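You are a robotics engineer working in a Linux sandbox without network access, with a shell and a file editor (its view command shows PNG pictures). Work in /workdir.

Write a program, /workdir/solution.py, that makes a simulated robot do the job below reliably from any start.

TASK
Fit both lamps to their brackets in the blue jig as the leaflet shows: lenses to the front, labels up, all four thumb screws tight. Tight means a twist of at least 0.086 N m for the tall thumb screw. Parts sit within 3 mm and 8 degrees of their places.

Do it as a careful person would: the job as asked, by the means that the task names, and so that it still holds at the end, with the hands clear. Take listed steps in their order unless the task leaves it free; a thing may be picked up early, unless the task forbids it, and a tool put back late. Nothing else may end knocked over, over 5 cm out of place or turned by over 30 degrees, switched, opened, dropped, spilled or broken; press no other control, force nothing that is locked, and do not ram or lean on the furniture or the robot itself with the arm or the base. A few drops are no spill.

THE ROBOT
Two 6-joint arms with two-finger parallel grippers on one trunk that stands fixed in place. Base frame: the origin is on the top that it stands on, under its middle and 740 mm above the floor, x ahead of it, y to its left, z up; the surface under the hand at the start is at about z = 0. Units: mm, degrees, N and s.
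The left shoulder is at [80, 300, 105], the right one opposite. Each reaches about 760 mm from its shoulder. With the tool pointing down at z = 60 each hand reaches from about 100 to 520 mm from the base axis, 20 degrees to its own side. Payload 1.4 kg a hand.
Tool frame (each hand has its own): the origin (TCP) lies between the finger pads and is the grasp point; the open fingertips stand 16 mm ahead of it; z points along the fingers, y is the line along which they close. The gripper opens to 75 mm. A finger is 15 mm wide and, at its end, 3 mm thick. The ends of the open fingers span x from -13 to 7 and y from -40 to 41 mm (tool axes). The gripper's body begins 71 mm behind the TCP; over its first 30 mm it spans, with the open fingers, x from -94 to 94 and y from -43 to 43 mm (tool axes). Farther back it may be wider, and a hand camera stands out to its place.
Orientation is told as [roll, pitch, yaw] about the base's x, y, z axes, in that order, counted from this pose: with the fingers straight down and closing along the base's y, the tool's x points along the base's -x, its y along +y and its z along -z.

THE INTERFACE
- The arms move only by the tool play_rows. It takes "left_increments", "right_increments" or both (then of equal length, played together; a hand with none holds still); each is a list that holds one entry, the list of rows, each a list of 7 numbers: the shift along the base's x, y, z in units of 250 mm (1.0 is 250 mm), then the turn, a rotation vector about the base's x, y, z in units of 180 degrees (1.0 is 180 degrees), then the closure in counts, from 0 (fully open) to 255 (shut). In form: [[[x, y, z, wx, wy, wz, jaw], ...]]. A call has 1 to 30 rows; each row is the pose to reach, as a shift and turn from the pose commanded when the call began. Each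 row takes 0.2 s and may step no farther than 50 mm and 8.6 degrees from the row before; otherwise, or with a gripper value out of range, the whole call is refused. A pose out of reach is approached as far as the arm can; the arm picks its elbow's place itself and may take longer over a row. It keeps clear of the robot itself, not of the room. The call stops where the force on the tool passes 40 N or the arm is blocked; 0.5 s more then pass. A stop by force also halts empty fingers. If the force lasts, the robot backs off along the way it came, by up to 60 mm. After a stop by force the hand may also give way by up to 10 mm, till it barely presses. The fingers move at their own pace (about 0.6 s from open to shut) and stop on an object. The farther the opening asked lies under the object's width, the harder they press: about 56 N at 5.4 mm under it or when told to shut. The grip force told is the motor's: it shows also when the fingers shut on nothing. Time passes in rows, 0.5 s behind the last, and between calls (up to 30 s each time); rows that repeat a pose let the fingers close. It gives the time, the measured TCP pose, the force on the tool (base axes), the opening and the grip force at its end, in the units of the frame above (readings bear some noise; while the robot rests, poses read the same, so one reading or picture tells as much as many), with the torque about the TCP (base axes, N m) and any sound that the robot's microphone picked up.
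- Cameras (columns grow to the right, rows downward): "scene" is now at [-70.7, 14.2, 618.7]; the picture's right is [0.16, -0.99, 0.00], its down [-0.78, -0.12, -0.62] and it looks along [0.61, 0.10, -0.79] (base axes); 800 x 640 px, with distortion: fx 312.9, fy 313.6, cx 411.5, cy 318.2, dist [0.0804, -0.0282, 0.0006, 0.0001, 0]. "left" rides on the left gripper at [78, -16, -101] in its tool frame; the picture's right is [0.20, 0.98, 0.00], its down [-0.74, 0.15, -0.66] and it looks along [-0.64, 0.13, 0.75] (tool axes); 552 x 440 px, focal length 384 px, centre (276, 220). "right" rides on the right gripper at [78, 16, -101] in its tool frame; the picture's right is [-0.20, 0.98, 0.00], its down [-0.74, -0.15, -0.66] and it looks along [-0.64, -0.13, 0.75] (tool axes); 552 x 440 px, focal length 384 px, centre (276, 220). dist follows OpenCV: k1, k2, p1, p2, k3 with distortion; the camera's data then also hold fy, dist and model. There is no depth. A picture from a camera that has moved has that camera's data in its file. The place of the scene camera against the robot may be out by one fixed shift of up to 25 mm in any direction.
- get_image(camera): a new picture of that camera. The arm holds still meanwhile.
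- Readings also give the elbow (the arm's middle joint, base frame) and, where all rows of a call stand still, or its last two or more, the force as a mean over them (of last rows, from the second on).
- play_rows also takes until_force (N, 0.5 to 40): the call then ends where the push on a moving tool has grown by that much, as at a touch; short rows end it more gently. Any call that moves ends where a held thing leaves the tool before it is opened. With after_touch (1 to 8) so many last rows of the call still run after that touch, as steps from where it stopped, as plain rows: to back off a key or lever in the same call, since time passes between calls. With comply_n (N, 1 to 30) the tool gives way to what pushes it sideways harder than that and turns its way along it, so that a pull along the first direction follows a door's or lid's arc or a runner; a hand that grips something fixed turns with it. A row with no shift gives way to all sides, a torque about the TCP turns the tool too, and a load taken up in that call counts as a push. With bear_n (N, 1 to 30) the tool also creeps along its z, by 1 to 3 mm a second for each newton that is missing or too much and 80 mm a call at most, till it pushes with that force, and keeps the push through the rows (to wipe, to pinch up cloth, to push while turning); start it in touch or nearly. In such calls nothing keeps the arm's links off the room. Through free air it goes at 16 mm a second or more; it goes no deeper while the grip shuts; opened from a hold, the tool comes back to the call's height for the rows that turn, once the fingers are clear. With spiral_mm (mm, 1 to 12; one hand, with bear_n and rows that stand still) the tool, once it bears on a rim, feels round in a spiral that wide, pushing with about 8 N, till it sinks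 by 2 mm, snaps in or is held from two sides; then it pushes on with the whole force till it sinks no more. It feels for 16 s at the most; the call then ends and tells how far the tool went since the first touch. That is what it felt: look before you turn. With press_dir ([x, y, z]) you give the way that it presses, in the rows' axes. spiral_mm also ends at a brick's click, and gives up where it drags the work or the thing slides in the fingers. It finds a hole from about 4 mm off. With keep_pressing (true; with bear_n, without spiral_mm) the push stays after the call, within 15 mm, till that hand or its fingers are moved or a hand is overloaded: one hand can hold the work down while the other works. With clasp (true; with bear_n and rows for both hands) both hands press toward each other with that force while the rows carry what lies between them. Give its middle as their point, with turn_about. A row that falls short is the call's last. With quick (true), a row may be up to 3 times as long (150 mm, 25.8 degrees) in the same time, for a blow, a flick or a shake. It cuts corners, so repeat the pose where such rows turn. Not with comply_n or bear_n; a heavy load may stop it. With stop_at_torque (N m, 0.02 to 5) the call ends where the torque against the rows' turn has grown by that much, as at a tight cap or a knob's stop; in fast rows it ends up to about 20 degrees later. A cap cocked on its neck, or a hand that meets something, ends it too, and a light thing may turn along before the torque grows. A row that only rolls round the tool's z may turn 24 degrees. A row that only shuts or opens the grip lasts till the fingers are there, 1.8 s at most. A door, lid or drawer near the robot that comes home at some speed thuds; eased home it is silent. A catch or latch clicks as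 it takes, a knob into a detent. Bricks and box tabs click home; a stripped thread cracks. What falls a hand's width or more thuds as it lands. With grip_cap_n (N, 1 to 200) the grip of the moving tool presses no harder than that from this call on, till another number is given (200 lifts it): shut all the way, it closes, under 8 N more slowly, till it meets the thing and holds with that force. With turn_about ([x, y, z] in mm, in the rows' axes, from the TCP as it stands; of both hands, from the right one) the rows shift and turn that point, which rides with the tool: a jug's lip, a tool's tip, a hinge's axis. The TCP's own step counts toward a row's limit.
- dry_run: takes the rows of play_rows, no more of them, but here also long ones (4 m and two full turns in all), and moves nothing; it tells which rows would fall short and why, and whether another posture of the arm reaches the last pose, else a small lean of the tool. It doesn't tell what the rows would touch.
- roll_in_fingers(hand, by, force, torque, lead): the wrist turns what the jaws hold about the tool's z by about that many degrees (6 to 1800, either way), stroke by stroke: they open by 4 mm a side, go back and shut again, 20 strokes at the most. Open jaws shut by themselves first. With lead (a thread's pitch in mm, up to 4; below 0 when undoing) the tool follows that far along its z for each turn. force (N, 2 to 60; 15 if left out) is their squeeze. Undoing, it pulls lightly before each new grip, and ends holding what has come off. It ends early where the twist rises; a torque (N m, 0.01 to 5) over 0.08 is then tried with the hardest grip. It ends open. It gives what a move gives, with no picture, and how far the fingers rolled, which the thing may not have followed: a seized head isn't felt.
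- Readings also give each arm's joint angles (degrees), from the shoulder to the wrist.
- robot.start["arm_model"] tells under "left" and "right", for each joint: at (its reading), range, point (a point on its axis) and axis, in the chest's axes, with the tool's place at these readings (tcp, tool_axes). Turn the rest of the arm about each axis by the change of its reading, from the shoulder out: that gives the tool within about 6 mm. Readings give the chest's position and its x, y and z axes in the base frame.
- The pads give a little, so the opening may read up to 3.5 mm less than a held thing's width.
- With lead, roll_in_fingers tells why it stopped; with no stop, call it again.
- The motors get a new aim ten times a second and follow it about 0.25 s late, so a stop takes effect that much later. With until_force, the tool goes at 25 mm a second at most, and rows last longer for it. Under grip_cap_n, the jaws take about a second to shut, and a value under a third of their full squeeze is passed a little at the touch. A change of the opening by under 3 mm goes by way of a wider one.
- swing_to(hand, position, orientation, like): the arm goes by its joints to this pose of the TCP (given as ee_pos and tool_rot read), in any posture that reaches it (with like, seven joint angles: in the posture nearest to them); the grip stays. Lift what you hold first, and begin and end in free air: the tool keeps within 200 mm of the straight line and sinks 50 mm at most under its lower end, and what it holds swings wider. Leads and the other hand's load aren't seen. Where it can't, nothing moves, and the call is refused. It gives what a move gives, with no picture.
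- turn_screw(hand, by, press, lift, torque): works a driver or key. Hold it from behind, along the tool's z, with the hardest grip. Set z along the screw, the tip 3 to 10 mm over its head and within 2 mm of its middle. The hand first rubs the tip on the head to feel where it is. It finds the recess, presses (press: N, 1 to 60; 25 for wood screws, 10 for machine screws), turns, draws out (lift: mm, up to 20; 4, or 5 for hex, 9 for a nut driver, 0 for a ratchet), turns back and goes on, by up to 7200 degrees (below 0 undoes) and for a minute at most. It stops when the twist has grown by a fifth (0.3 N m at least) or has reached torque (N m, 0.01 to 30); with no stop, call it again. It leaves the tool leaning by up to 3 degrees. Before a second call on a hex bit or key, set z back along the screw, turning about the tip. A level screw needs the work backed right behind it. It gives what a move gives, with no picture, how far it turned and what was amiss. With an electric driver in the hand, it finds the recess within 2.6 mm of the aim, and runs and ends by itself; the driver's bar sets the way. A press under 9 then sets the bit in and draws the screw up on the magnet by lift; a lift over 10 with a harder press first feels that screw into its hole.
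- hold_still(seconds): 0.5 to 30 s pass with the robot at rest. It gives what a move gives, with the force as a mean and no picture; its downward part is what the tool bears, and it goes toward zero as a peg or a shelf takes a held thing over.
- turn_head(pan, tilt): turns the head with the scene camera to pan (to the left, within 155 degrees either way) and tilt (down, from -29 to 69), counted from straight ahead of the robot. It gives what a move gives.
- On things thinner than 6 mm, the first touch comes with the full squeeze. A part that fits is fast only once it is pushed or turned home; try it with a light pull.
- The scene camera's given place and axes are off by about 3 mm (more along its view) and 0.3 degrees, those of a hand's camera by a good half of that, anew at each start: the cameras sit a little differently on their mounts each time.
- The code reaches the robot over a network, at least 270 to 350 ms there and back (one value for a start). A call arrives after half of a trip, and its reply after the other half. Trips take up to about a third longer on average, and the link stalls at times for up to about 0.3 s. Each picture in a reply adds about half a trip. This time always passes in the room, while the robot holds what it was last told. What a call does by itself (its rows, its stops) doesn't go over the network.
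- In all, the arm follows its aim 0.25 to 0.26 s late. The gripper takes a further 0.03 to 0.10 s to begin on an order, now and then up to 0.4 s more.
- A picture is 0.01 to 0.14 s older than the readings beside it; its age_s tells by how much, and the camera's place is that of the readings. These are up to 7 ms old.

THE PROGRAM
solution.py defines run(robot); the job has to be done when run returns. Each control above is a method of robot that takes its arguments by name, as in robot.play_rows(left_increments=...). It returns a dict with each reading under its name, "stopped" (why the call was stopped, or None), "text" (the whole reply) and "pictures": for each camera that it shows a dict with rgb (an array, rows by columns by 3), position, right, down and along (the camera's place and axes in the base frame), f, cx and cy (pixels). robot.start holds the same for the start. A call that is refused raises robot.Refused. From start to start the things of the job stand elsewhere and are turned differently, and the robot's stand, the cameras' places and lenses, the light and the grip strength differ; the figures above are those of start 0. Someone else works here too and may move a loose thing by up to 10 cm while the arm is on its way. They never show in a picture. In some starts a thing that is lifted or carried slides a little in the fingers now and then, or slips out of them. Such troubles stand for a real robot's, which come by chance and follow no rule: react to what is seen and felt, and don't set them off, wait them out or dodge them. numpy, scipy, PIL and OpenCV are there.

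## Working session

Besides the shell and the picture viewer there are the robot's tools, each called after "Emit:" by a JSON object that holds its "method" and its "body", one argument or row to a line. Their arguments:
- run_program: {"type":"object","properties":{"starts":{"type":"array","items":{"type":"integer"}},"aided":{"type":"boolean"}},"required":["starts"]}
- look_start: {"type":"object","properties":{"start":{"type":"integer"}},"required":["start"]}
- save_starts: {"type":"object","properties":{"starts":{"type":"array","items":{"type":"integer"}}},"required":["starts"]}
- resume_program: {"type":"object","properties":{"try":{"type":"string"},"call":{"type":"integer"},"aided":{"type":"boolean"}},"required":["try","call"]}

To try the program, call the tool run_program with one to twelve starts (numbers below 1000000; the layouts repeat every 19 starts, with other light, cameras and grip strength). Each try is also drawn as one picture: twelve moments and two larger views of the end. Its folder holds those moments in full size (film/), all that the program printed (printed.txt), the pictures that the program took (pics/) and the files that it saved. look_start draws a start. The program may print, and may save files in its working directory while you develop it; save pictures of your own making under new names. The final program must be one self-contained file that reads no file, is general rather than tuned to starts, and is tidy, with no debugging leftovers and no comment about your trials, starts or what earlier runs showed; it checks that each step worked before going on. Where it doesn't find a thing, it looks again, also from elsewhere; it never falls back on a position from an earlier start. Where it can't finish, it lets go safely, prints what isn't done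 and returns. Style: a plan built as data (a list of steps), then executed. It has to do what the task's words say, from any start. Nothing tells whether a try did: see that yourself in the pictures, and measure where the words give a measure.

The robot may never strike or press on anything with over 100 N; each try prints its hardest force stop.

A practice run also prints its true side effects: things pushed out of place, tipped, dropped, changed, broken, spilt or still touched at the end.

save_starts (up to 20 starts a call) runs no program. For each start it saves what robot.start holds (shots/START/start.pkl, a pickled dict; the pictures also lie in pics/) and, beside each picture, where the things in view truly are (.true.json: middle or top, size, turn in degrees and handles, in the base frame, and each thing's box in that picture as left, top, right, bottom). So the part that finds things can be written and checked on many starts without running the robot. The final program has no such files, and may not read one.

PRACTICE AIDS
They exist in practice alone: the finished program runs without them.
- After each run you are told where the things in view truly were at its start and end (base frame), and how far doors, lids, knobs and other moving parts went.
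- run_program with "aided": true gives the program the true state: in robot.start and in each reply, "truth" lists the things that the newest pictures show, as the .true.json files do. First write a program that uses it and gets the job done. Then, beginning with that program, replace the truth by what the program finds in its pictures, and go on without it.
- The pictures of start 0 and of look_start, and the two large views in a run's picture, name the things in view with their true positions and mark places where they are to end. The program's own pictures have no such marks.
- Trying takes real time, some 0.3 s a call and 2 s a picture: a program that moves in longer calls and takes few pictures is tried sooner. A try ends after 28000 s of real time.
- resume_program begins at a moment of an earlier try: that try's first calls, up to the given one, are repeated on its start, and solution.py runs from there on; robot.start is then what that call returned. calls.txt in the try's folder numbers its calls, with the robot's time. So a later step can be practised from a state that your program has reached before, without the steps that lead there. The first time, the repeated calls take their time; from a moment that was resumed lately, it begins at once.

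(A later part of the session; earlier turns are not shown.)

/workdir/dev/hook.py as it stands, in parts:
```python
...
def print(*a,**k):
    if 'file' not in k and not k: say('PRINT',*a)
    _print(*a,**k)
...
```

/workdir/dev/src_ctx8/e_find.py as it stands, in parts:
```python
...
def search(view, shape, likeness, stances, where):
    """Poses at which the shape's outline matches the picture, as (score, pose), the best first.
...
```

Emit:
{"method": "run_program", "body": {
  "starts": [70,71,72,73,74,76,77,78,79,80,81,85],
  "aided": true
}}

```text
start 70: the program ran to its end; ended at 2063 s after 639 calls; force stops 0; side effects: none; picture: runs/033_start70/film.png
truly, at the start (base frame, mm): steel lamp bracket middle [280.0, 270.0, 28.0], turned 129.0 degrees; taped spot lamp middle [456.0, 299.0, 33.0], turned -67.0 degrees; steel lamp bracket middle [292.0, 445.0, 28.0], turned -92.0 degrees; taped spot lamp middle [393.0, 428.0, 33.0], turned -62.0 degrees; tall thumb screw middle [204.0, -128.0, 17.0], turned -58.0 degrees; tall thumb screw middle [178.0, -86.0, 17.0], turned -58.0 degrees; tall thumb screw middle [151.0, -43.0, 17.0], turned -58.0 degrees; tall thumb screw middle [124.0, -1.0, 17.0], turned -58.0 degrees; leaflet middle [617.0, 89.0, 133.0], turned -89.0 degrees; screw holder middle [164.0, -64.0, 8.0], turned -58.0 degrees
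truly, at the end (base frame, mm): steel lamp bracket middle [300.0, 120.0, 91.0], turned 90.0 degrees; taped spot lamp middle [441.0, 121.0, 108.0], turned -90.0 degrees; steel lamp bracket middle [435.0, 120.0, 90.0], turned -90.0 degrees; taped spot lamp middle [305.0, 121.0, 108.0], turned -90.0 degrees; tall thumb screw middle [299.0, 82.0, 108.0], turned 0.0 degrees; tall thumb screw middle [435.0, 82.0, 108.0], turned 0.0 degrees; tall thumb screw middle [299.0, 159.0, 108.0], turned -180.0 degrees; tall thumb screw middle [435.0, 159.0, 108.0], turned 180.0 degrees; scrap tray middle [357.0, -665.0, 18.0], turned -87.0 degrees; round reflector middle [277.0, -820.0, 9.0], turned -90.0 degrees; frosted lens middle [367.0, -820.0, 7.0], turned -90.0 degrees
[639 2063s] DONE

start 71: the program ran to its end; ended at 274 s after 114 calls; force stops 0; side effects: none; picture: runs/033_start71/film.png
truly, at the start (base frame, mm): steel lamp bracket middle [230.0, 244.0, 28.0], turned -17.0 degrees; taped spot lamp middle [446.0, 256.0, 33.0], turned -104.0 degrees; steel lamp bracket middle [346.0, 399.0, 28.0], turned -139.0 degrees; taped spot lamp middle [362.0, 287.0, 33.0], turned -95.0 degrees; tall thumb screw middle [373.0, -267.0, 17.0], turned -112.0 degrees; tall thumb screw middle [392.0, -221.0, 17.0], turned -112.0 degrees; tall thumb screw middle [411.0, -174.0, 17.0], turned -112.0 degrees; tall thumb screw middle [318.0, -34.0, 9.0], turned -88.0 degrees; screw holder middle [401.0, -198.0, 8.0], turned -112.0 degrees; leaflet middle [604.0, 128.0, 133.0], turned -90.0 degrees
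truly, at the end (base frame, mm): steel lamp bracket middle [299.0, 70.0, 90.0], turned 90.0 degrees; taped spot lamp middle [446.0, 256.0, 33.0], turned -104.0 degrees; steel lamp bracket middle [435.0, 70.0, 90.0], turned -89.0 degrees; taped spot lamp middle [328.0, 218.0, 33.0], turned -102.0 degrees; tall thumb screw middle [373.0, -267.0, 17.0], turned -112.0 degrees; tall thumb screw middle [392.0, -221.0, 17.0], turned -112.0 degrees; tall thumb screw middle [411.0, -174.0, 17.0], turned -112.0 degrees; tall thumb screw middle [318.0, -34.0, 9.0], turned -88.0 degrees; scrap tray middle [357.0, -715.0, 18.0], turned -87.0 degrees; leaflet middle [604.0, 128.0, 133.0], turned -90.0 degrees; round reflector middle [277.0, -870.0, 9.0], turned -90.0 degrees; frosted lens middle [367.0, -870.0, 7.0], turned -90.0 degrees; screw holder middle [401.0, -198.0, 8.0], turned -112.0 degrees
Could not put a lamp into the rear bracket: the part is not where it was seen.
Could not put a lamp into the rear bracket: the part is not where it was seen.
Could not put a lamp into the rear bracket: the part is not where it was seen.
[114 274s] GAVE UP 4

start 72: the program ran to its end; ended at 2206 s after 673 calls; force stops 0; side effects: none; picture: runs/033_start72/film.png
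truly, at the start (base frame, mm): steel lamp bracket middle [209.0, 250.0, 28.0], turned 12.0 degrees; taped spot lamp middle [411.0, 252.0, 33.0], turned -112.0 degrees; steel lamp bracket middle [210.0, 357.0, 28.0], turned -70.0 degrees; taped spot lamp middle [383.0, 371.0, 33.0], turned -100.0 degrees; tall thumb screw middle [192.0, -130.0, 17.0], turned -69.0 degrees; tall thumb screw middle [174.0, -83.0, 17.0], turned -69.0 degrees; tall thumb screw middle [156.0, -37.0, 17.0], turned -69.0 degrees; tall thumb screw middle [292.0, -52.0, 9.0], turned 151.0 degrees; leaflet middle [605.0, 124.0, 133.0], turned -95.0 degrees; screw holder middle [165.0, -60.0, 8.0], turned -69.0 degrees
truly, at the end (base frame, mm): steel lamp bracket middle [435.0, 70.0, 91.0], turned 90.0 degrees; taped spot lamp middle [441.0, 71.0, 108.0], turned -90.0 degrees; steel lamp bracket middle [299.0, 70.0, 90.0], turned -90.0 degrees; taped spot lamp middle [305.0, 71.0, 108.0], turned -90.0 degrees; tall thumb screw middle [300.0, 32.0, 108.0], turned 0.0 degrees; tall thumb screw middle [299.0, 109.0, 108.0], turned -180.0 degrees; tall thumb screw middle [435.0, 32.0, 108.0], turned 0.0 degrees; tall thumb screw middle [435.0, 109.0, 108.0], turned -180.0 degrees; scrap tray middle [357.0, -715.0, 18.0], turned -87.0 degrees; round reflector middle [277.0, -870.0, 9.0], turned -90.0 degrees; frosted lens middle [367.0, -870.0, 7.0], turned -90.0 degrees
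[673 2206s] DONE

start 73: the program ran to its end; ended at 2255 s after 669 calls; force stops 0; side effects: none; picture: runs/033_start73/film.png
truly, at the start (base frame, mm): steel lamp bracket middle [270.0, 173.0, 28.0], turned -73.0 degrees; taped spot lamp middle [372.0, 191.0, 33.0], turned -53.0 degrees; steel lamp bracket middle [369.0, 297.0, 28.0], turned 142.0 degrees; taped spot lamp middle [463.0, 301.0, 33.0], turned -104.0 degrees; tall thumb screw middle [128.0, -132.0, 17.0], turned -90.0 degrees; tall thumb screw middle [129.0, -82.0, 17.0], turned -90.0 degrees; tall thumb screw middle [129.0, -32.0, 17.0], turned -90.0 degrees; tall thumb screw middle [129.0, 18.0, 17.0], turned -90.0 degrees; leaflet middle [602.0, -35.0, 133.0], turned -91.0 degrees; screw holder middle [129.0, -57.0, 8.0], turned -90.0 degrees
truly, at the end (base frame, mm): steel lamp bracket middle [435.0, 20.0, 90.0], turned -89.0 degrees; taped spot lamp middle [441.0, 21.0, 108.0], turned -89.0 degrees; steel lamp bracket middle [299.0, 20.0, 91.0], turned 90.0 degrees; taped spot lamp middle [305.0, 21.0, 108.0], turned -90.0 degrees; tall thumb screw middle [299.0, 59.0, 108.0], turned -180.0 degrees; tall thumb screw middle [435.0, 59.0, 108.0], turned -179.0 degrees; tall thumb screw middle [299.0, -18.0, 108.0], turned 0.0 degrees; tall thumb screw middle [435.0, -18.0, 108.0], turned 1.0 degrees; scrap tray middle [357.0, -765.0, 18.0], turned -87.0 degrees; white tray middle [57.0, 745.0, 13.0], turned -90.0 degrees; round reflector middle [277.0, -920.0, 9.0], turned -90.0 degrees; frosted lens middle [367.0, -920.0, 7.0], turned -90.0 degrees
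[669 2255s] DONE

start 74: the program ran to its end; ended at 2089 s after 646 calls; force stops 0; side effects: none; picture: runs/033_start74/film.png
truly, at the start (base frame, mm): steel lamp bracket middle [231.0, 229.0, 28.0], turned -25.0 degrees; taped spot lamp middle [418.0, 290.0, 33.0], turned -58.0 degrees; steel lamp bracket middle [265.0, 357.0, 28.0], turned -111.0 degrees; taped spot lamp middle [406.0, 411.0, 33.0], turned -114.0 degrees; tall thumb screw middle [380.0, -130.0, 17.0], turned -56.0 degrees; tall thumb screw middle [352.0, -88.0, 17.0], turned -56.0 degrees; tall thumb screw middle [324.0, -47.0, 17.0], turned -56.0 degrees; tall thumb screw middle [296.0, -6.0, 17.0], turned -56.0 degrees; leaflet middle [608.0, 167.0, 133.0], turned -97.0 degrees; screw holder middle [338.0, -68.0, 8.0], turned -56.0 degrees
truly, at the end (base frame, mm): steel lamp bracket middle [299.0, 120.0, 91.0], turned -90.0 degrees; taped spot lamp middle [441.0, 121.0, 108.0], turned -90.0 degrees; steel lamp bracket middle [435.0, 120.0, 90.0], turned -90.0 degrees; taped spot lamp middle [305.0, 120.0, 108.0], turned -90.0 degrees; tall thumb screw middle [299.0, 82.0, 108.0], turned 0.0 degrees; tall thumb screw middle [435.0, 82.0, 108.0], turned 0.0 degrees; tall thumb screw middle [299.0, 159.0, 108.0], turned -180.0 degrees; tall thumb screw middle [435.0, 159.0, 108.0], turned 0.0 degrees; scrap tray middle [357.0, -665.0, 18.0], turned -87.0 degrees; round reflector middle [277.0, -820.0, 9.0], turned -90.0 degrees; frosted lens middle [367.0, -820.0, 7.0], turned -90.0 degrees
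[646 2088s] DONE

start 76: the program ran to its end; ended at 2136 s after 644 calls; force stops 0; side effects: none; picture: runs/033_start76/film.png
truly, at the start (base frame, mm): steel lamp bracket middle [269.0, 204.0, 28.0], turned 89.0 degrees; taped spot lamp middle [413.0, 151.0, 33.0], turned -68.0 degrees; steel lamp bracket middle [202.0, 192.0, 28.0], turned -62.0 degrees; taped spot lamp middle [409.0, 263.0, 33.0], turned -115.0 degrees; tall thumb screw middle [250.0, -267.0, 17.0], turned -76.0 degrees; tall thumb screw middle [237.0, -218.0, 17.0], turned -76.0 degrees; tall thumb screw middle [225.0, -170.0, 17.0], turned -76.0 degrees; tall thumb screw middle [212.0, -121.0, 17.0], turned -76.0 degrees; screw holder middle [231.0, -194.0, 8.0], turned -76.0 degrees; leaflet middle [611.0, 16.0, 133.0], turned -92.0 degrees
truly, at the end (base frame, mm): steel lamp bracket middle [435.0, 20.0, 91.0], turned 90.0 degrees; taped spot lamp middle [441.0, 20.0, 108.0], turned -90.0 degrees; steel lamp bracket middle [299.0, 20.0, 90.0], turned -90.0 degrees; taped spot lamp middle [305.0, 21.0, 108.0], turned -90.0 degrees; tall thumb screw middle [299.0, -18.0, 108.0], turned 0.0 degrees; tall thumb screw middle [435.0, -18.0, 108.0], turned 180.0 degrees; tall thumb screw middle [299.0, 59.0, 108.0], turned 180.0 degrees; tall thumb screw middle [435.0, 59.0, 108.0], turned -180.0 degrees; scrap tray middle [357.0, -765.0, 18.0], turned -87.0 degrees; frosted lens middle [367.0, -920.0, 7.0], turned -90.0 degrees; screw holder middle [231.0, -194.0, 8.0], turned -75.0 degrees
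[644 2136s] DONE

start 77: the program ran to its end; ended at 2341 s after 733 calls; force stops 0; side effects: none; picture: runs/033_start77/film.png
truly, at the start (base frame, mm): steel lamp bracket middle [174.0, 80.0, 28.0], turned -2.0 degrees; taped spot lamp middle [375.0, 135.0, 33.0], turned -95.0 degrees; steel lamp bracket middle [206.0, 197.0, 28.0], turned 155.0 degrees; taped spot lamp middle [386.0, 246.0, 33.0], turned -120.0 degrees; tall thumb screw middle [183.0, -221.0, 17.0], turned -127.0 degrees; tall thumb screw middle [214.0, -181.0, 17.0], turned -127.0 degrees; tall thumb screw middle [244.0, -141.0, 17.0], turned -127.0 degrees; tall thumb screw middle [274.0, -101.0, 17.0], turned -127.0 degrees; screw holder middle [229.0, -161.0, 8.0], turned -127.0 degrees; leaflet middle [622.0, 123.0, 133.0], turned -91.0 degrees
truly, at the end (base frame, mm): steel lamp bracket middle [435.0, 20.0, 90.0], turned 90.0 degrees; taped spot lamp middle [441.0, 20.0, 108.0], turned -90.0 degrees; steel lamp bracket middle [299.0, 20.0, 90.0], turned -90.0 degrees; taped spot lamp middle [305.0, 21.0, 108.0], turned -90.0 degrees; tall thumb screw middle [299.0, -18.0, 108.0], turned 0.0 degrees; tall thumb screw middle [435.0, -18.0, 108.0], turned 0.0 degrees; tall thumb screw middle [299.0, 59.0, 108.0], turned 0.0 degrees; tall thumb screw middle [435.0, 58.0, 108.0], turned 0.0 degrees; scrap tray middle [357.0, -765.0, 18.0], turned -87.0 degrees; white tray middle [57.0, 745.0, 13.0], turned -90.0 degrees; frosted lens middle [367.0, -920.0, 7.0], turned -90.0 degrees; screw holder middle [228.0, -161.0, 8.0], turned -129.0 degrees
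Could not fit and tighten the front lamp's right screw: the right hand was stopped in row 1 (right hand): the held thing left the tool; the commanded pose is now the measured one.
[733 2341s] DONE

start 78: the program ran to its end; ended at 2219 s after 664 calls; force stops 0; side effects: none; picture: runs/033_start78/film.png
truly, at the start (base frame, mm): steel lamp bracket middle [198.0, -2.0, 28.0], turned -76.0 degrees; taped spot lamp middle [375.0, 105.0, 33.0], turned -104.0 degrees; steel lamp bracket middle [171.0, 203.0, 28.0], turned -35.0 degrees; taped spot lamp middle [417.0, 205.0, 33.0], turned -132.0 degrees; tall thumb screw middle [392.0, -382.0, 17.0], turned -60.0 degrees; tall thumb screw middle [367.0, -339.0, 17.0], turned -60.0 degrees; tall thumb screw middle [342.0, -296.0, 17.0], turned -60.0 degrees; tall thumb screw middle [316.0, -252.0, 17.0], turned -60.0 degrees; screw holder middle [354.0, -317.0, 8.0], turned -60.0 degrees; leaflet middle [597.0, -113.0, 133.0], turned -92.0 degrees
truly, at the end (base frame, mm): steel lamp bracket middle [435.0, -80.0, 91.0], turned -90.0 degrees; taped spot lamp middle [441.0, -79.0, 108.0], turned -90.0 degrees; steel lamp bracket middle [299.0, -80.0, 90.0], turned 90.0 degrees; taped spot lamp middle [305.0, -79.0, 108.0], turned -90.0 degrees; tall thumb screw middle [299.0, -118.0, 108.0], turned -180.0 degrees; tall thumb screw middle [435.0, -118.0, 108.0], turned 180.0 degrees; tall thumb screw middle [299.0, -41.0, 108.0], turned -180.0 degrees; tall thumb screw middle [435.0, -41.0, 108.0], turned 180.0 degrees; white tray middle [57.0, 645.0, 13.0], turned -90.0 degrees; screw holder middle [356.0, -318.0, 8.0], turned -60.0 degrees; scrap tray middle [357.0, -865.0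, 18.0], turned -87.0 degrees
[664 2219s] DONE

start 79: the program ran to its end; ended at 2180 s after 682 calls; force stops 0; side effects: none; picture: runs/033_start79/film.png
truly, at the start (base frame, mm): steel lamp bracket middle [215.0, 160.0, 28.0], turned -132.0 degrees; taped spot lamp middle [437.0, 205.0, 33.0], turned -105.0 degrees; steel lamp bracket middle [284.0, 314.0, 28.0], turned -116.0 degrees; taped spot lamp middle [418.0, 313.0, 33.0], turned -86.0 degrees; tall thumb screw middle [389.0, -329.0, 17.0], turned -68.0 degrees; tall thumb screw middle [370.0, -283.0, 17.0], turned -68.0 degrees; tall thumb screw middle [351.0, -237.0, 17.0], turned -68.0 degrees; tall thumb screw middle [332.0, -190.0, 17.0], turned -68.0 degrees; screw holder middle [361.0, -260.0, 8.0], turned -68.0 degrees; leaflet middle [600.0, -6.0, 133.0], turned -87.0 degrees
truly, at the end (base frame, mm): steel lamp bracket middle [299.0, 20.0, 90.0], turned -90.0 degrees; taped spot lamp middle [441.0, 20.0, 108.0], turned -90.0 degrees; steel lamp bracket middle [435.0, 20.0, 91.0], turned -90.0 degrees; taped spot lamp middle [305.0, 20.0, 108.0], turned -90.0 degrees; tall thumb screw middle [299.0, -18.0, 108.0], turned -180.0 degrees; tall thumb screw middle [435.0, -18.0, 108.0], turned -180.0 degrees; tall thumb screw middle [299.0, 58.0, 108.0], turned -180.0 degrees; tall thumb screw middle [435.0, 59.0, 108.0], turned -180.0 degrees; scrap tray middle [357.0, -765.0, 18.0], turned -87.0 degrees; round reflector middle [277.0, -920.0, 9.0], turned -90.0 degrees; frosted lens middle [367.0, -920.0, 7.0], turned -90.0 degrees; screw holder middle [361.0, -259.0, 8.0], turned -68.0 degrees
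[682 2180s] DONE

start 80: the program ran to its end; ended at 2373 s after 734 calls; force stops 0; side effects: none; picture: runs/033_start80/film.png
truly, at the start (base frame, mm): steel lamp bracket middle [240.0, 125.0, 28.0], turned 41.0 degrees; taped spot lamp middle [436.0, 147.0, 33.0], turned -64.0 degrees; steel lamp bracket middle [256.0, 314.0, 28.0], turned -98.0 degrees; taped spot lamp middle [348.0, 274.0, 33.0], turned -78.0 degrees; tall thumb screw middle [415.0, -260.0, 17.0], turned -78.0 degrees; tall thumb screw middle [405.0, -211.0, 17.0], turned -78.0 degrees; tall thumb screw middle [394.0, -162.0, 17.0], turned -78.0 degrees; tall thumb screw middle [383.0, -113.0, 17.0], turned -78.0 degrees; screw holder middle [399.0, -186.0, 8.0], turned -78.0 degrees; leaflet middle [604.0, 60.0, 133.0], turned -87.0 degrees
truly, at the end (base frame, mm): steel lamp bracket middle [435.0, 20.0, 91.0], turned 90.0 degrees; taped spot lamp middle [441.0, 21.0, 108.0], turned -90.0 degrees; steel lamp bracket middle [299.0, 20.0, 90.0], turned -90.0 degrees; taped spot lamp middle [305.0, 21.0, 108.0], turned -90.0 degrees; tall thumb screw middle [299.0, -18.0, 108.0], turned 0.0 degrees; tall thumb screw middle [435.0, -18.0, 108.0], turned -180.0 degrees; tall thumb screw middle [299.0, 59.0, 108.0], turned -180.0 degrees; tall thumb screw middle [435.0, 59.0, 108.0], turned -180.0 degrees; scrap tray middle [357.0, -765.0, 18.0], turned -87.0 degrees; round reflector middle [277.0, -920.0, 9.0], turned -90.0 degrees; frosted lens middle [367.0, -920.0, 7.0], turned -90.0 degrees
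[734 2372s] DONE

start 81: the program ran to its end; ended at 2318 s after 712 calls; force stops 0; side effects: none; picture: runs/033_start81/film.png
truly, at the start (base frame, mm): steel lamp bracket middle [211.0, 163.0, 28.0], turned 8.0 degrees; taped spot lamp middle [444.0, 203.0, 33.0], turned -117.0 degrees; steel lamp bracket middle [345.0, 175.0, 28.0], turned -104.0 degrees; taped spot lamp middle [334.0, 284.0, 33.0], turned -86.0 degrees; tall thumb screw middle [170.0, -226.0, 17.0], turned -100.0 degrees; tall thumb screw middle [179.0, -176.0, 17.0], turned -100.0 degrees; tall thumb screw middle [188.0, -127.0, 17.0], turned -100.0 degrees; tall thumb screw middle [196.0, -78.0, 17.0], turned -100.0 degrees; leaflet middle [615.0, 145.0, 133.0], turned -85.0 degrees; screw holder middle [183.0, -152.0, 8.0], turned -100.0 degrees
truly, at the end (base frame, mm): steel lamp bracket middle [299.0, 20.0, 90.0], turned 91.0 degrees; taped spot lamp middle [441.0, 21.0, 108.0], turned -90.0 degrees; steel lamp bracket middle [435.0, 20.0, 91.0], turned -90.0 degrees; taped spot lamp middle [305.0, 21.0, 108.0], turned -89.0 degrees; tall thumb screw middle [299.0, -18.0, 108.0], turned 1.0 degrees; tall thumb screw middle [435.0, -18.0, 108.0], turned 0.0 degrees; tall thumb screw middle [298.0, 59.0, 108.0], turned 0.0 degrees; tall thumb screw middle [435.0, 59.0, 108.0], turned 0.0 degrees; scrap tray middle [357.0, -765.0, 18.0], turned -87.0 degrees; white tray middle [57.0, 745.0, 13.0], turned -90.0 degrees; frosted lens middle [367.0, -920.0, 7.0], turned -90.0 degrees
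[712 2318s] DONE

start 85: the program ran to its end; ended at 1673 s after 525 calls; force stops 0; side effects: none; picture: runs/033_start85/film.png
truly, at the start (base frame, mm): steel lamp bracket middle [199.0, 107.0, 28.0], turned -122.0 degrees; taped spot lamp middle [286.0, 134.0, 33.0], turned -101.0 degrees; steel lamp bracket middle [310.0, 244.0, 28.0], turned 32.0 degrees; taped spot lamp middle [394.0, 155.0, 33.0], turned -98.0 degrees; tall thumb screw middle [295.0, -325.0, 17.0], turned -75.0 degrees; tall thumb screw middle [281.0, -277.0, 17.0], turned -75.0 degrees; tall thumb screw middle [268.0, -229.0, 17.0], turned -75.0 degrees; tall thumb screw middle [366.0, -103.0, 9.0], turned 0.0 degrees; screw holder middle [275.0, -253.0, 8.0], turned -75.0 degrees; leaflet middle [561.0, 58.0, 133.0], turned -88.0 degrees
truly, at the end (base frame, mm): steel lamp bracket middle [385.0, -30.0, 90.0], turned -90.0 degrees; taped spot lamp middle [391.0, -29.0, 108.0], turned -90.0 degrees; steel lamp bracket middle [249.0, -30.0, 91.0], turned 90.0 degrees; taped spot lamp middle [255.0, -30.0, 108.0], turned -90.0 degrees; tall thumb screw middle [385.0, -68.0, 108.0], turned -180.0 degrees; tall thumb screw middle [249.0, 8.0, 108.0], turned 0.0 degrees; tall thumb screw middle [385.0, 9.0, 108.0], turned -180.0 degrees; tall thumb screw middle [366.0, -103.0, 9.0], turned 0.0 degrees; scrap tray middle [307.0, -815.0, 18.0], turned -87.0 degrees; white tray middle [7.0, 695.0, 13.0], turned -90.0 degrees; screw holder middle [274.0, -252.0, 8.0], turned -75.0 degrees; round reflector middle [227.0, -970.0, 9.0], turned -90.0 degrees
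Could not fit and tighten the front lamp's right screw: no screw is in sight and in reach.
Could not fit and tighten the front lamp's right screw: no screw is in sight and in reach.
Could not fit and tighten the front lamp's right screw: no screw is in sight and in reach.
[525 1672s] GAVE UP 9
```

```bash
cd /workdir
cp -r src dev/src_033
cat > dev/s_twist.py <<'E'
import glob,re,sys
for f in sorted(glob.glob('/workdir/runs/%s_*/log.txt'%sys.argv[1])):
    D={}
    for l in open(f):
        m=re.search(r'STROKE (\w) (\d) (\d+) .*twist (\S+) (\S+)',l)
        if m: D.setdefault(m.group(1)+m.group(2),[]).append((int(m.group(3)),float(m.group(4)),float(m.group(5))))
    for k,v in D.items():
        print(f.split('/')[3][-7:],k,len(v),v[-1][0],' '.join(f'{int(round(t*100))}' + ('!' if abs(o-20)>4 else '') for _,t,o in v[2:]))
E
python dev/s_twist.py 033; grep -h "NOTE\|STOPPED" runs/033_*/log.txt | cut -c1-200 | sort | uniq -c | head -20
```

```text
start70 l1 28 2325 0 2 1 3 1 2 0 4 1 7 5 4 9 6 4 6 6 4 7 8 11 14 15 41 78 48
start70 l0 31 2350 4 6 8 0 8 2 3 6 3 4 2 8 2 4 3 11 9 5 8 5 13 8 -2 2 5 10 72 78 67
start70 r1 25 2027 15 17 17 15 18 20 14 18 14 17 16 15 16 34 50 89 70 99 92 88 81 76 79
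start70 r0 25 2012 15 10 12 13 15 16 20 18 17 17 16 18 6 28 36 48 46 58 61 54 53 67 61
start72 l1 26 2136 12 14 16 16 6 15 11 20 12 13 14 15 20 13 18 21 19 22 21 23 27 41 70 69
start72 l0 25 2059 11 16 13 16 15 17 20 14 12 18 12 14 13 15 14 15 17 11 18 29 62 36 64
start72 r1 25 2020 14 11 13 20 10 17 14 16 13 10 10 16 16 23 56 77 73 76 78 49 80 77 70
start72 r0 25 2032 14 15 13 19 14 14 15 18 12 16 14 22 20 56 73 72 60 62 58 66 68 81 67
start73 l1 29 2369 15 15 11 17 16 13 15 16 14 13 13 10 14 15 17 16 11 16 14 16 12 14 14 17 46 80 46
start73 l0 26 2129 10 18 16 21 19 14 22 19 13 13 16 20 15 22 17 20 22 23 14 17 22 54 58 55
start73 r1 27 2051 5 4 5 10 2 7! 8 4 7 6 2 2 4! 2 10 7 5 3 6 2 7 8 41 21 32
start73 r0 25 2043 5 6 5 5 6 4 4 10 2 7 7 10 2 21 58 74 83 64 67 68 68 66 65
start74 l1 29 2377 9 12 10 9 9 8 11 8 10 12 8 13 13 13 12 15 12 11 8 13 14 10 22 18 27 73 62
start74 l0 27 2002 13 8 24 15 15 22 8 21 13 22 18 18 16 22 21 18 20 20 24 81 91 70 76 74 85
start74 r1 26 2040 11 16 14 15 19 16 18 14 16 15 14 15 24 55 80 86 97 10! 62 64 75 86 91 72
start74 r0 25 2021 14 13 11 15 10 15 15 11 14 18 16 21 17 25 42 50 85 85 91 88 93 100 97
start76 l1 25 2046 14 11 12 22 15 11 17 12 25 15 19 17 16 15 20 17 20 14 20 47 54 50 54
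start76 l0 25 2050 14 6 12 7 13 14 13 17 10 13 15 14 15 13 18 16 13 12 21 56 87 87 78
start76 r1 25 2044 4 6 -2 5 0 3 2 1 1 5 2 1 5 6 6 18 51 71 56 60 65 74 59
start76 r0 25 2047 3 6 7 6 4 6 2 1 6 8 8 3 14 41 27 38 51 46 70 65 76 70 80
start77 l1 26 2135 16 10 11 14 12 18 12 9 8 8 11 14 13 16 12 11 10 12 11 11 18 60 39 78
start77 l0 25 2048 8 8 20 13 17 12 10 10 13 14 11 13 14 17 12 14 16 12 19 29 64 74 76
start77 r1 26 2024 4 4 3 4 3 1 2 4 8 6 8 9 6 7 6 15 20 46 82 5! 49 62 45 30
start77 r0 25 2042 6 10 5 3 4 1 9 10 7 0 15 5 12 13 49 79 64 78 68 71 77 74 69
start78 l1 26 2125 16 12 14 16 17 16 13 14 10 11 9 13 16 13 9 10 17 11 11 12 22 50 53 47
start78 l0 25 2037 12 11 11 11 12 10 11 17 20 16 12 10 17 13 12 12 10 12 33 66 73 59 63
start78 r1 25 2050 5 6 2 1 5 3 3 3 5 3 3 3 5 5 4 6 3 4 11 52 65 67 60
start78 r0 25 2054 5 4 4 4 6 2 2 1 3 1 4 4 17 49 48 42 56 62 58 67 66 68 63
start79 l1 25 2041 10 14 16 13 18 24 8 22 13 15 9 32 15 22 12 19 22 16 25 30 79 74 58
start79 l0 25 2057 14 10 8 9 8 8 7 15 13 14 10 10 10 11 13 16 10 14 15 41 78 43 74
start79 r1 27 2035 9 2 11 4 8 7 9 10 10 10 9 9 7 6 4 5 11 2! 9 30 50 55 60 59 71
start79 r0 25 2039 4 7 7 6 6 3 6 4 6 8 2 1 5 12 40 73 67 78 82 67 80 89 88
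start80 l1 25 2035 12 16 18 14 22 16 12 22 8 21 13 20 19 22 18 15 23 17 16 78 89 89 86
start80 l0 25 2044 10 16 11 9 15 12 12 11 10 15 15 13 17 14 12 11 16 17 19 44 81 95 89
start80 r1 28 2028 5 0! 10 -1! 10 1 5 3 7 7 6 5! 8 10 8 5 7 6 8 20 32 46 85 102 89 77
start80 r0 25 2035 3 6 5 7 9 9 8 9 2 6 7 9 7 26 53 40 95 81 62 90 71 88 78
start81 l1 25 2043 16 20 13 13 14 12 10 14 16 14 13 12 14 14 10 17 15 10 10 15 32 58 88
start81 l0 26 2131 11 14 10 15 16 14 20 15 15 16 14 20 15 13 18 15 21 17 16 21 25 85 43 90
start81 r1 28 2026 4 4 4 8 5 7 4 7 2 6 5 5 6 26 8! 70 68 24 59 90 -2! 66 0! 70 67 63
start81 r0 25 2033 6 4 11 11 6 6 3 9 9 9 5 6 8 11 24 72 63 69 59 78 69 48 70
start85 l1 25 2036 17 13 10 6 12 11 10 10 16 15 14 13 9 8 14 9 11 24 55 88 74 47 45
start85 l0 25 2040 10 13 12 13 14 7 11 8 14 11 10 9 9 7 16 9 12 18 50 82 73 79 62
start85 r1 25 2063 5 6 6 4 5 4 2 7 8 5 3 7 8 3 6 12 40 53 56 55 52 50 61
      1 [448 1445s]   NOTE play_rows {'the right forearm leant on something, up to 6 N': ''}
      1 [464 1505s]   NOTE play_rows {'the right forearm leant on something, up to 4 N': ''}
      1 [491 1576s]   NOTE play_rows {'stopped in row 13 (right hand)': 'the held thing left the tool; the commanded pose is now the measured one'}
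      1 [491 1576s] STOPPED play_rows: stopped in row 13 (right hand): the held thing left the tool; the commanded pose is now the measured one
      1 [497 1662s]   NOTE play_rows {'the right forearm leant on something, up to 7 N': ''}
      1 [525 1682s]   NOTE play_rows {'the right forearm leant on something, up to 5 N': ''}
      1 [530 1706s]   NOTE play_rows {'stopped in row 12 (right hand)': 'the held thing left the tool; the commanded pose is now the measured one'}
      1 [530 1706s] STOPPED play_rows: stopped in row 12 (right hand): the held thing left the tool; the commanded pose is now the measured one
      1 [688 2232s]   NOTE play_rows {'stopped in row 1 (right hand)': 'the held thing left the tool; the commanded pose is now the measured one'}
      1 [688 2232s] STOPPED play_rows: stopped in row 1 (right hand): the held thing left the tool; the commanded pose is now the measured one
```

```bash
cd /workdir; grep -v "  play " runs/033_start71/log.txt | sed -n '/===== 4/,$p' | cut -c1-330 | head -50; for s in 70 73 80; do grep "=====" runs/033_start$s/log.txt | cut -c1-22 | tr '\n' ' '; echo; done; grep -c "THREAD True" runs/033_*/log.txt | tr '\n' ' '; grep -h "THREAD" runs/033_*/log.txt | sed 's/.*THREAD \(\w*\) \(([^)]*)\).*/\1 \2/' | sort | uniq -c
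```

```text
[94 232s] ===== 4 put a lamp into the rear bracket
[96 236s]   sight LAMP share 0.66 n 170 at [319.86 218.17  33.57] moved [  3.97  -1.65   0.27   0.11  -1.04 -13.38]
[96 236s] PRINT Could not put a lamp into the rear bracket: the part is not where it was seen.
[97 240s]   ease left [ 0.73 -0.41 -1.93 -0.09  0.2  -0.03] 
[100 244s] > survey
[103 249s]     BRACKET [433.38  67.33  62.37] head -1 lean 0 True 0
[103 249s]     BRACKET [296.79  67.9   62.83] head -1 lean 0 True 0
[103 249s]     LAMP [436.92 255.44  33.3 ] head -20 lean 0 False 0
[103 249s]     SCREW [314.69 -36.29  12.5 ] head 0 lean 0 False 0
[103 249s]     LAMP [323.02 217.63  33.3 ] head 0 lean 0 False 0
[103 249s]     SCREW [ 371.85 -269.42   20.5 ] head 0 lean 0 False 0
[103 249s]     SCREW [ 390.04 -222.87   20.5 ] head 0 lean 0 False 0
[103 249s]     SCREW [ 408.7  -176.26   20.5 ] head 0 lean 0 False 0
[103 249s] TRUTH [('bracket', [299, 70, 90], 90.0, 0), ('lamp', [446, 256, 33], -104.0, 90), ('bracket', [435, 70, 90], -89.0, 0), ('lamp', [328, 218, 33], -102.0, 102), ('screw', [373, -267, 17], -112.0, 0), ('screw', [392, -221, 17], -112.0, 0), ('screw', [411, -174, 17], -112.0, 0), ('screw', [318, -34, 9], -88.0, 0), ('tray'
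[105 255s]   sight LAMP share 0.47 n 127 at [320.16 216.2   33.44] moved [ 3.74 -2.11  0.14  0.8  -0.35  8.06]
[105 255s]   sight LAMP share 0.20 n 32 at [455.73 212.31  32.18] moved [-5.37  4.87 -1.12  0.06  0.06  5.44]
[105 255s] PRINT Could not put a lamp into the rear bracket: the part is not where it was seen.
[106 258s]   ease left [ 0.54 -0.46 -1.85 -0.2  -0.01 -0.23] 
[109 262s] > survey
[112 268s]     BRACKET [433.38  67.33  62.37] head -1 lean 0 True 0
[112 268s]     BRACKET [296.79  67.9   62.83] head -1 lean 0 True 0
[112 268s]     LAMP [436.92 255.44  33.3 ] head -20 lean 0 False 0
[112 268s]     SCREW [314.69 -36.29  12.5 ] head 0 lean 0 False 0
[112 268s]     LAMP [320.55 218.37  33.3 ] head 0 lean 0 False 0
[112 268s]     SCREW [ 371.85 -269.42   20.5 ] head 0 lean 0 False 0
[112 268s]     SCREW [ 390.04 -222.87   20.5 ] head 0 lean 0 False 0
[112 268s]     SCREW [ 408.7  -176.26   20.5 ] head 0 lean 0 False 0
[112 268s] TRUTH [('bracket', [299, 70, 90], 90.0, 0), ('lamp', [446, 256, 33], -104.0, 90), ('bracket', [435, 70, 90], -89.0, 0), ('lamp', [328, 218, 33], -102.0, 102), ('screw', [373, -267, 17], -112.0, 0), ('screw', [392, -221, 17], -112.0, 0), ('screw', [411, -174, 17], -112.0, 0), ('screw', [318, -34, 9], -88.0, 0), ('tray'
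[114 274s]   sight LAMP share 0.46 n 126 at [320.34 216.11  33.39] moved [ 4.08 -2.15  0.09  0.8  -0.35  7.88]
[114 274s] PRINT Could not put a lamp into the rear bracket: the part is not where it was seen.
[114 274s] GAVE UP 4
[0 0s] ===== 0 find th [14 22s] ===== 1 calib [40 92s] ===== 2 put a [66 152s] ===== 3 put  [91 202s] ===== 4 put  [132 316s] ===== 5 put [157 375s] ===== 6 fit [267 781s] ===== 7 fit [387 1213s] ===== 8 fi [522 1668s] ===== 9 fi [636 2050s] ===== 10 t 
[0 0s] ===== 0 find th [14 23s] ===== 1 calib [40 95s] ===== 2 put a [70 173s] ===== 3 put  [96 238s] ===== 4 put  [121 303s] ===== 5 put [148 378s] ===== 6 fit [268 834s] ===== 7 fit [379 1249s] ===== 8 fi [528 1758s] ===== 9 fi [667 2243s] ===== 10 t 
[0 0s] ===== 0 find th [14 22s] ===== 1 calib [40 92s] ===== 2 put a [69 163s] ===== 3 put  [95 219s] ===== 4 put  [123 293s] ===== 5 put [151 363s] ===== 6 fit [259 757s] ===== 7 fit [396 1234s] ===== 8 fi [555 1762s] ===== 9 fi [731 2360s] ===== 10 t 
runs/033_start70/log.txt:4 runs/033_start71/log.txt:0 runs/033_start72/log.txt:4 runs/033_start73/log.txt:4 runs/033_start74/log.txt:4 runs/033_start76/log.txt:4 runs/033_start77/log.txt:4 runs/033_start78/log.txt:4 runs/033_start79/log.txt:4 runs/033_start80/log.txt:4 runs/033_start81/log.txt:4 runs/033_start85/log.txt:3       1 False (-0.9, 0)
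     12 False (0.5, 0)
      1 False (0.5, 1.4)
      2 False (1.7, 0)
      1 True (-0.9, 0)
      1 True (0.5, -1.4)
     31 True (0.5, 0)
     10 True (1.7, 0)
```

```bash
cd /workdir; for f in $(grep -l "leant" runs/033_*/log.txt); do echo $f; grep -B3 -A3 "leant" $f | cut -c1-200; done; grep -A12 "> survey" runs/033_start85/log.txt | cut -c1-120 | sed -n 1,45p | grep "SCREW\|survey"
```

```text
runs/033_start73/log.txt
[495 1653s]     play r 21 at [432.35 -42.18 108.14] q-cmd [-0.11 -0.3   0.13  0.22  0.12  0.46] open 36.3 0.0 F [-1.3, -0.7, -1.2]
[496 1656s]     play r 12 at [436.31 -43.28 107.77] q-cmd [ 0.17 -1.76  1.28 -1.48  2.14  1.92] open 19.1 51.3 F [-7.7, -0.2, 0.3]
[496 1656s] STROKE r 1 1561 out 0.1 [-0.09 -0.65  2.51] spin -38 twist 0.059 19.1 lag [-0.14  1.34 -1.61  1.4  -2.24 -2.  ] helper [ 5.41 21.19 62.5 ] hT [-0.09, -0.11, 0.17] 
[497 1662s]   NOTE play_rows {'the right forearm leant on something, up to 7 N': ''}
[497 1662s]     play r 21 at [431.42 -42.78 107.15] q-cmd [-0.13 -0.41  0.27  0.44  0.11  0.44] open 36.3 0.1 F [-0.2, -1.3, -0.2]
[498 1665s]     play r 10 at [432.58 -41.47 108.94] q-cmd [-0.14 -0.2   0.09 -0.04 -0.21  0.21] open 36.3 0.0 F [-0.5, 0.5, -0.6]
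[498 1665s]   settle right 1 calls [-0.59 -0.59  1.47  0.26  0.02 -0.07] bias [ 0.06 -0.29 -0.42 -0.02 -0.05 -0.19]
runs/033_start74/log.txt
[522 1675s] STROKE r 1 2040 out 0.1 [ 3.11 -5.41  1.33] spin -34 twist 0.717 19.1 lag [-0.21  2.26 -1.76  1.85 -2.3   2.23] helper [ 5.52 19.87 65.71] hT [-0.06, 0.43, -0.18] 
[523 1676s]     play r 2 at [436.54  62.   111.71] q-cmd [ 0.02  0.66 -1.54  1.25 -0.1  -0.28] open 19.1 51.4 F [8.0, 2.1, 4.7]
[524 1678s]     play r 1 at [436.03  61.8  111.24] q-cmd [ 0.02  0.68 -1.47  1.38 -0.16 -0.4 ] open 39.1 0.2 F [-4.2, -0.2, -0.8]
[525 1682s]   NOTE play_rows {'the right forearm leant on something, up to 5 N': ''}
[525 1682s]     play r 9 at [440.74  47.25 111.9 ] q-cmd [-0.09  0.59  0.26 -0.02 -0.06  0.  ] open 39.1 0.0 F [-4.7, -1.5, -1.8]
[525 1682s]   ease right [ 0.02 -0.75 -5.94 -0.32  0.77 -0.08] 
[526 1684s]     play r 4 at [451.1   20.55 127.43] q-cmd [ 0.27 -2.19  1.89 -2.02  1.09  1.2 ] open 39.1 0.1 F [-9.2, -1.6, -1.7]
runs/033_start76/log.txt
[445 1435s]   settle right 1 calls [ 0.16 -0.91 -0.08 -0.09  0.17 -0.22] bias [ 0.02 -0.18 -0.12 -0.07 -0.25 -0.23]
[446 1439s]     play r 12 at [428.85 -34.74 105.33] q-cmd [ 0.28 -1.58  1.35 -1.07  1.94  1.28] open 19.4 56.2 F [-7.7, 0.3, -0.4]
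[447 1439s] STROKE r 1 411 out 1.9 [-1.17  0.89  3.69] spin -38 twist -0.017 19.4 lag [-0.26  1.4  -1.47  1.   -2.19 -1.51] helper [ 4.29 20.02 63.32] hT [0.04, 0.17, -0.09] [('bracket', [435.0, 20.0,
[448 1445s]   NOTE play_rows {'the right forearm leant on something, up to 6 N': ''}
[448 1445s]     play r 21 at [426.79 -36.8   98.43] q-cmd [-0.22  0.44  0.3   0.65  0.72  0.26] open 36.4 0.0 F [-0.3, -0.6, -2.4]
[449 1448s]     play r 11 at [427.21 -32.38 106.64] q-cmd [-0.02  0.15 -0.1  -0.12 -0.12  0.  ] open 36.4 0.0 F [-1.0, 0.1, -0.9]
[449 1448s]   settle right 1 calls [ 0.09  0.45  0.51  0.12 -0.1   0.04] bias [ 0.01 -0.18 -0.13  0.02 -0.24 -0.26]
--
[461 1495s]     play r 20 at [426.46 -32.72 105.26] q-cmd [-0.06  0.05 -0.02  0.28 -0.    0.17] open 36.4 0.0 F [-0.4, -0.5, -0.7]
[462 1499s]     play r 12 at [428.84 -33.95 105.37] q-cmd [ 0.3  -1.9   1.82 -1.58  2.03  1.38] open 19.4 55.7 F [-7.2, 0.5, -0.4]
[463 1499s] STROKE r 1 822 out 1.1 [-1.15  0.87  2.9 ] spin -37 twist 0.011 19.4 lag [-0.22  1.8  -2.07  1.56 -2.22 -1.6 ] helper [ 4.5  20.13 63.31] hT [0.02, -0.02, 0.12] [('bracket', [435.0, 20.0, 
[464 1505s]   NOTE play_rows {'the right forearm leant on something, up to 4 N': ''}
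[464 1505s]     play r 20 at [426.71 -35.59 100.03] q-cmd [-0.3   0.32  0.03  1.08  0.33  0.07] open 36.4 0.0 F [-1.6, -0.6, -0.9]
[465 1508s]     play r 11 at [427.09 -32.   106.14] q-cmd [-0.07  0.14 -0.14  0.15 -0.15 -0.13] open 36.4 0.1 F [-1.6, -0.3, -0.7]
[465 1508s]   settle right 1 calls [-0.01  0.03 -0.   -0.01 -0.01  0.06] bias [ 0.08 -0.1  -0.24 -0.04 -0.16 -0.2 ]
[12 20s] > survey
[14 22s]     SCREW [ 307.03 -318.86   20.5 ] head 0 lean 0 False 0
[14 22s]     SCREW [ 293.91 -270.04   20.5 ] head 0 lean 0 False 0
[14 22s]     SCREW [ 279.66 -220.53   20.5 ] head 0 lean 0 False 0
[14 22s]     SCREW [378.23 -91.86  12.5 ] head 0 lean 0 False 0
[38 91s] > survey
[40 93s]     SCREW [ 282.28 -328.58   20.5 ] head 0 lean 0 False 0
[40 93s]     SCREW [ 269.24 -281.05   20.5 ] head 0 lean 0 False 0
[40 93s]     SCREW [ 256.08 -232.54   20.5 ] head 0 lean 0 False 0
[40 93s]     SCREW [ 352.2 -105.9   12.5] head 0 lean 0 False 0
[516 1653s] > survey
[521 1667s]     SCREW [370.97   7.56 107.08] head 83 lean 90 True 0
[521 1667s]     SCREW [235.79   9.04 107.97] head 82 lean 91 True 0
[521 1667s]     SCREW [369.1  -77.85 105.53] head -75 lean 91 True 0
[521 1667s]     SCREW [ 352.27 -106.67   12.5 ] head 0 lean 0 False 0
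[523 1670s] > survey
```

```bash
cd /workdir; for f in runs/033_*/log.txt; do grep "STROKE" $f | grep "lamp" | tail -1 | sed 's/.*hT//' | cut -c1-300; done; grep -h "LOWERED" runs/033_*/log.txt | cut -c1-80 | awk '{print $4}' | sort | uniq -c; sed -n '/===== 9/,$p' runs/033_start77/log.txt | grep -B8 -A12 "STOPPED" | cut -c1-220
```

```text
 [0.02, 0.38, -0.09] [('bracket', [300.0, 120.0, 91.0], 91.0, 2), ('lamp', [306.0, 121.0, 109.0], -89.0, 93), ('screw', [301.0, 82.0, 109.0], 1.0, 90), ('screw', [300.0, 159.0, 109.0], -179.0, 90)]
 [-0.03, 0.23, -0.29] [('bracket', [299.0, 70.0, 90.0], -90.0, 1), ('lamp', [305.0, 71.0, 108.0], -90.0, 90), ('screw', [300.0, 32.0, 108.0], 1.0, 90), ('screw', [299.0, 109.0, 108.0], -180.0, 90)]
 [-0.06, 0.14, -0.09] [('bracket', [299.0, 20.0, 91.0], 90.0, 2), ('lamp', [306.0, 21.0, 108.0], -90.0, 90), ('screw', [299.0, 59.0, 108.0], -180.0, 90), ('screw', [300.0, -18.0, 108.0], 0.0, 90)]
 [-0.08, 0.53, -0.08] [('bracket', [300.0, 120.0, 91.0], -89.0, 2), ('lamp', [305.0, 120.0, 108.0], -89.0, 91), ('screw', [300.0, 82.0, 108.0], 1.0, 90), ('screw', [299.0, 159.0, 108.0], -179.0, 90)]
 [-0.21, 0.48, 0.09] [('bracket', [299.0, 20.0, 91.0], -89.0, 1), ('lamp', [306.0, 21.0, 108.0], -89.0, 92), ('screw', [300.0, -18.0, 109.0], 1.0, 90), ('screw', [299.0, 59.0, 108.0], -179.0, 90)]
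 [-0.16, 0.35, -0.02] [('bracket', [299.0, 20.0, 91.0], -89.0, 1), ('lamp', [306.0, 21.0, 108.0], -89.0, 91), ('screw', [300.0, -18.0, 108.0], 0.0, 90), ('screw', [299.0, 59.0, 108.0], 0.0, 90)]
 [-0.04, 0.29, -0.07] [('bracket', [300.0, -80.0, 91.0], 90.0, 2), ('lamp', [306.0, -79.0, 108.0], -90.0, 91), ('screw', [300.0, -118.0, 108.0], -180.0, 90), ('screw', [300.0, -41.0, 108.0], 158.0, 90)]
 [-0.2, 0.56, -0.05] [('bracket', [299.0, 21.0, 91.0], -89.0, 1), ('lamp', [306.0, 21.0, 108.0], -89.0, 91), ('screw', [300.0, -18.0, 109.0], -180.0, 89), ('screw', [299.0, 59.0, 108.0], -178.0, 91)]
 [-0.13, 0.48, -0.25] [('bracket', [300.0, 20.0, 91.0], -89.0, 2), ('lamp', [306.0, 21.0, 108.0], -89.0, 91), ('screw', [300.0, -18.0, 109.0], 1.0, 90), ('screw', [299.0, 59.0, 108.0], -179.0, 90)]
 [-0.1, 0.34, -0.02] [('bracket', [299.0, 20.0, 90.0], 91.0, 1), ('lamp', [305.0, 21.0, 108.0], -89.0, 90), ('screw', [300.0, -18.0, 108.0], 1.0, 90), ('screw', [299.0, 59.0, 108.0], 1.0, 90)]
 [-0.14, 0.37, 0.0] [('bracket', [386.0, -30.0, 91.0], -89.0, 2), ('lamp', [392.0, -29.0, 108.0], -89.0, 92), ('screw', [386.0, -68.0, 109.0], 180.0, 89), ('screw', [385.0, 9.0, 108.0], -179.0, 91), ('screw', [366.0, -103.0, 9.0], 0.0, 0)]
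      4 False
     46 True
[682 2216s]     play r 20 at [275.38 -37.48 106.53] q-cmd [-0.03  0.16 -0.05  0.69 -0.13  0.01] open 36.3 0.1 F [0.1, 0.7, -0.4]
[683 2218s]     play r 10 at [276.16 -36.55 108.12] q-cmd [ 0.07  0.29  0.11 -0.24  0.06  0.03] open 36.3 0.0 F [0.2, -0.3, -1.6]
[683 2218s]   settle right 1 calls [-0.44  0.05 -1.38 -0.03  0.08 -0.04] bias [ 0.05 -0.42 -0.37  0.43 -0.08 -0.37]
[684 2222s]     play r 12 at [277.16 -38.88 102.73] q-cmd [ 1.03 -1.69  1.47 -0.34  3.56 -2.3 ] open 19.2 50.8 F [-8.5, -2.2, -0.8]
[684 2222s] STROKE r 0 1961 out 0.1 [-7.38  2.2   2.51] spin -35 twist 0.737 19.2 lag [-0.98  1.27 -1.84  0.77 -3.64  1.94] helper [ 2.35 20.25 66.99] hT [-0.25, 0.38, 0.08] 
[685 2227s]     play r 20 at [275.41 -37.35 107.51] q-cmd [-0.04  0.03 -0.16  0.87 -0.19 -0.  ] open 36.3 0.0 F [0.4, -0.4, -0.6]
[686 2231s]     play r 12 at [275.42 -39.95 100.05] q-cmd [ 1.05 -1.27  1.51  0.3   3.7  -2.37] open 19.0 50.7 F [-8.6, -1.1, -0.4]
[687 2231s] STROKE r 0 2042 out 0.1 [-10.16   3.98   3.64] spin -36 twist 0.688 19.0 lag [-1.    0.85 -1.88  0.13 -3.78  2.01] helper [ 2.35 20.25 66.99] hT [-0.16, 0.35, -0.02] [('bracket', [299.0, 20.0, 91.0], -89.0, 1
[688 2232s] STOPPED play_rows: stopped in row 1 (right hand): the held thing left the tool; the commanded pose is now the measured one
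[688 2232s]   NOTE play_rows {'stopped in row 1 (right hand)': 'the held thing left the tool; the commanded pose is now the measured one'}
[690 2234s]     play r 2 at [273.27 -43.45 102.28] q-cmd [-0.62  0.4  -0.66  2.41 -0.54  0.64] open 0.0 37.7 F [-0.2, -0.4, 0.5]
[690 2234s] PRINT Could not fit and tighten the front lamp's right screw: the right hand was stopped in row 1 (right hand): the held thing left the tool; the commanded pose is now the measured one.
[691 2235s]     play l 2 at [283.73  39.03 130.4 ] q-cmd [-0.01  0.02  0.   -0.02 -0.01 -0.01] open 47.5 51.2 F [-1.1, 1.4, 0.4]
[692 2237s]     play l 1 at [284.02  39.31 130.81] q-cmd [-0.11  0.07 -0.15  0.17 -0.08 -0.07] open 67.5 0.1 F [0.7, -1.4, 0.0]
[693 2240s]     play l 9 at [286.18  50.76 141.26] q-cmd [-0.02  0.55 -0.62  0.21  0.01 -0.16] open 67.5 0.1 F [1.0, 0.3, 0.6]
[693 2240s]   ease left [ 1.94 -1.03  0.43  0.08 -0.01 -0.08] 
[694 2242s]     play l 3 at [287.15  73.4  164.08] q-cmd [ 0.51  0.59  0.95 -1.49  1.23  1.26] open 67.5 0.0 F [-1.1, -1.4, -2.2]
[695 2243s]     play l 1 at [286.54  73.6  164.42] q-cmd [ 0.46  0.6   0.84 -1.11  0.99  0.63] open 74.5 0.1 F [-1.1, -1.6, -1.4]
[696 2247s]     play r 11 at [278.71 -57.54 110.32] q-cmd [-0.1   0.01 -0.37  0.59 -0.04 -0.58] open 0.0 37.3 F [0.4, -0.2, -1.3]
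[696 2247s]   ease right [ 0.59 -0.42  1.36  0.12 -0.26  0.14] 
[697 2249s]     play r 4 at [286.81 -82.96 125.75] q-cmd [ 0.39 -1.71  1.05 -0.78 -0.46  0.88] open 0.0 37.6 F [-5.8, 2.0, -0.9]
```

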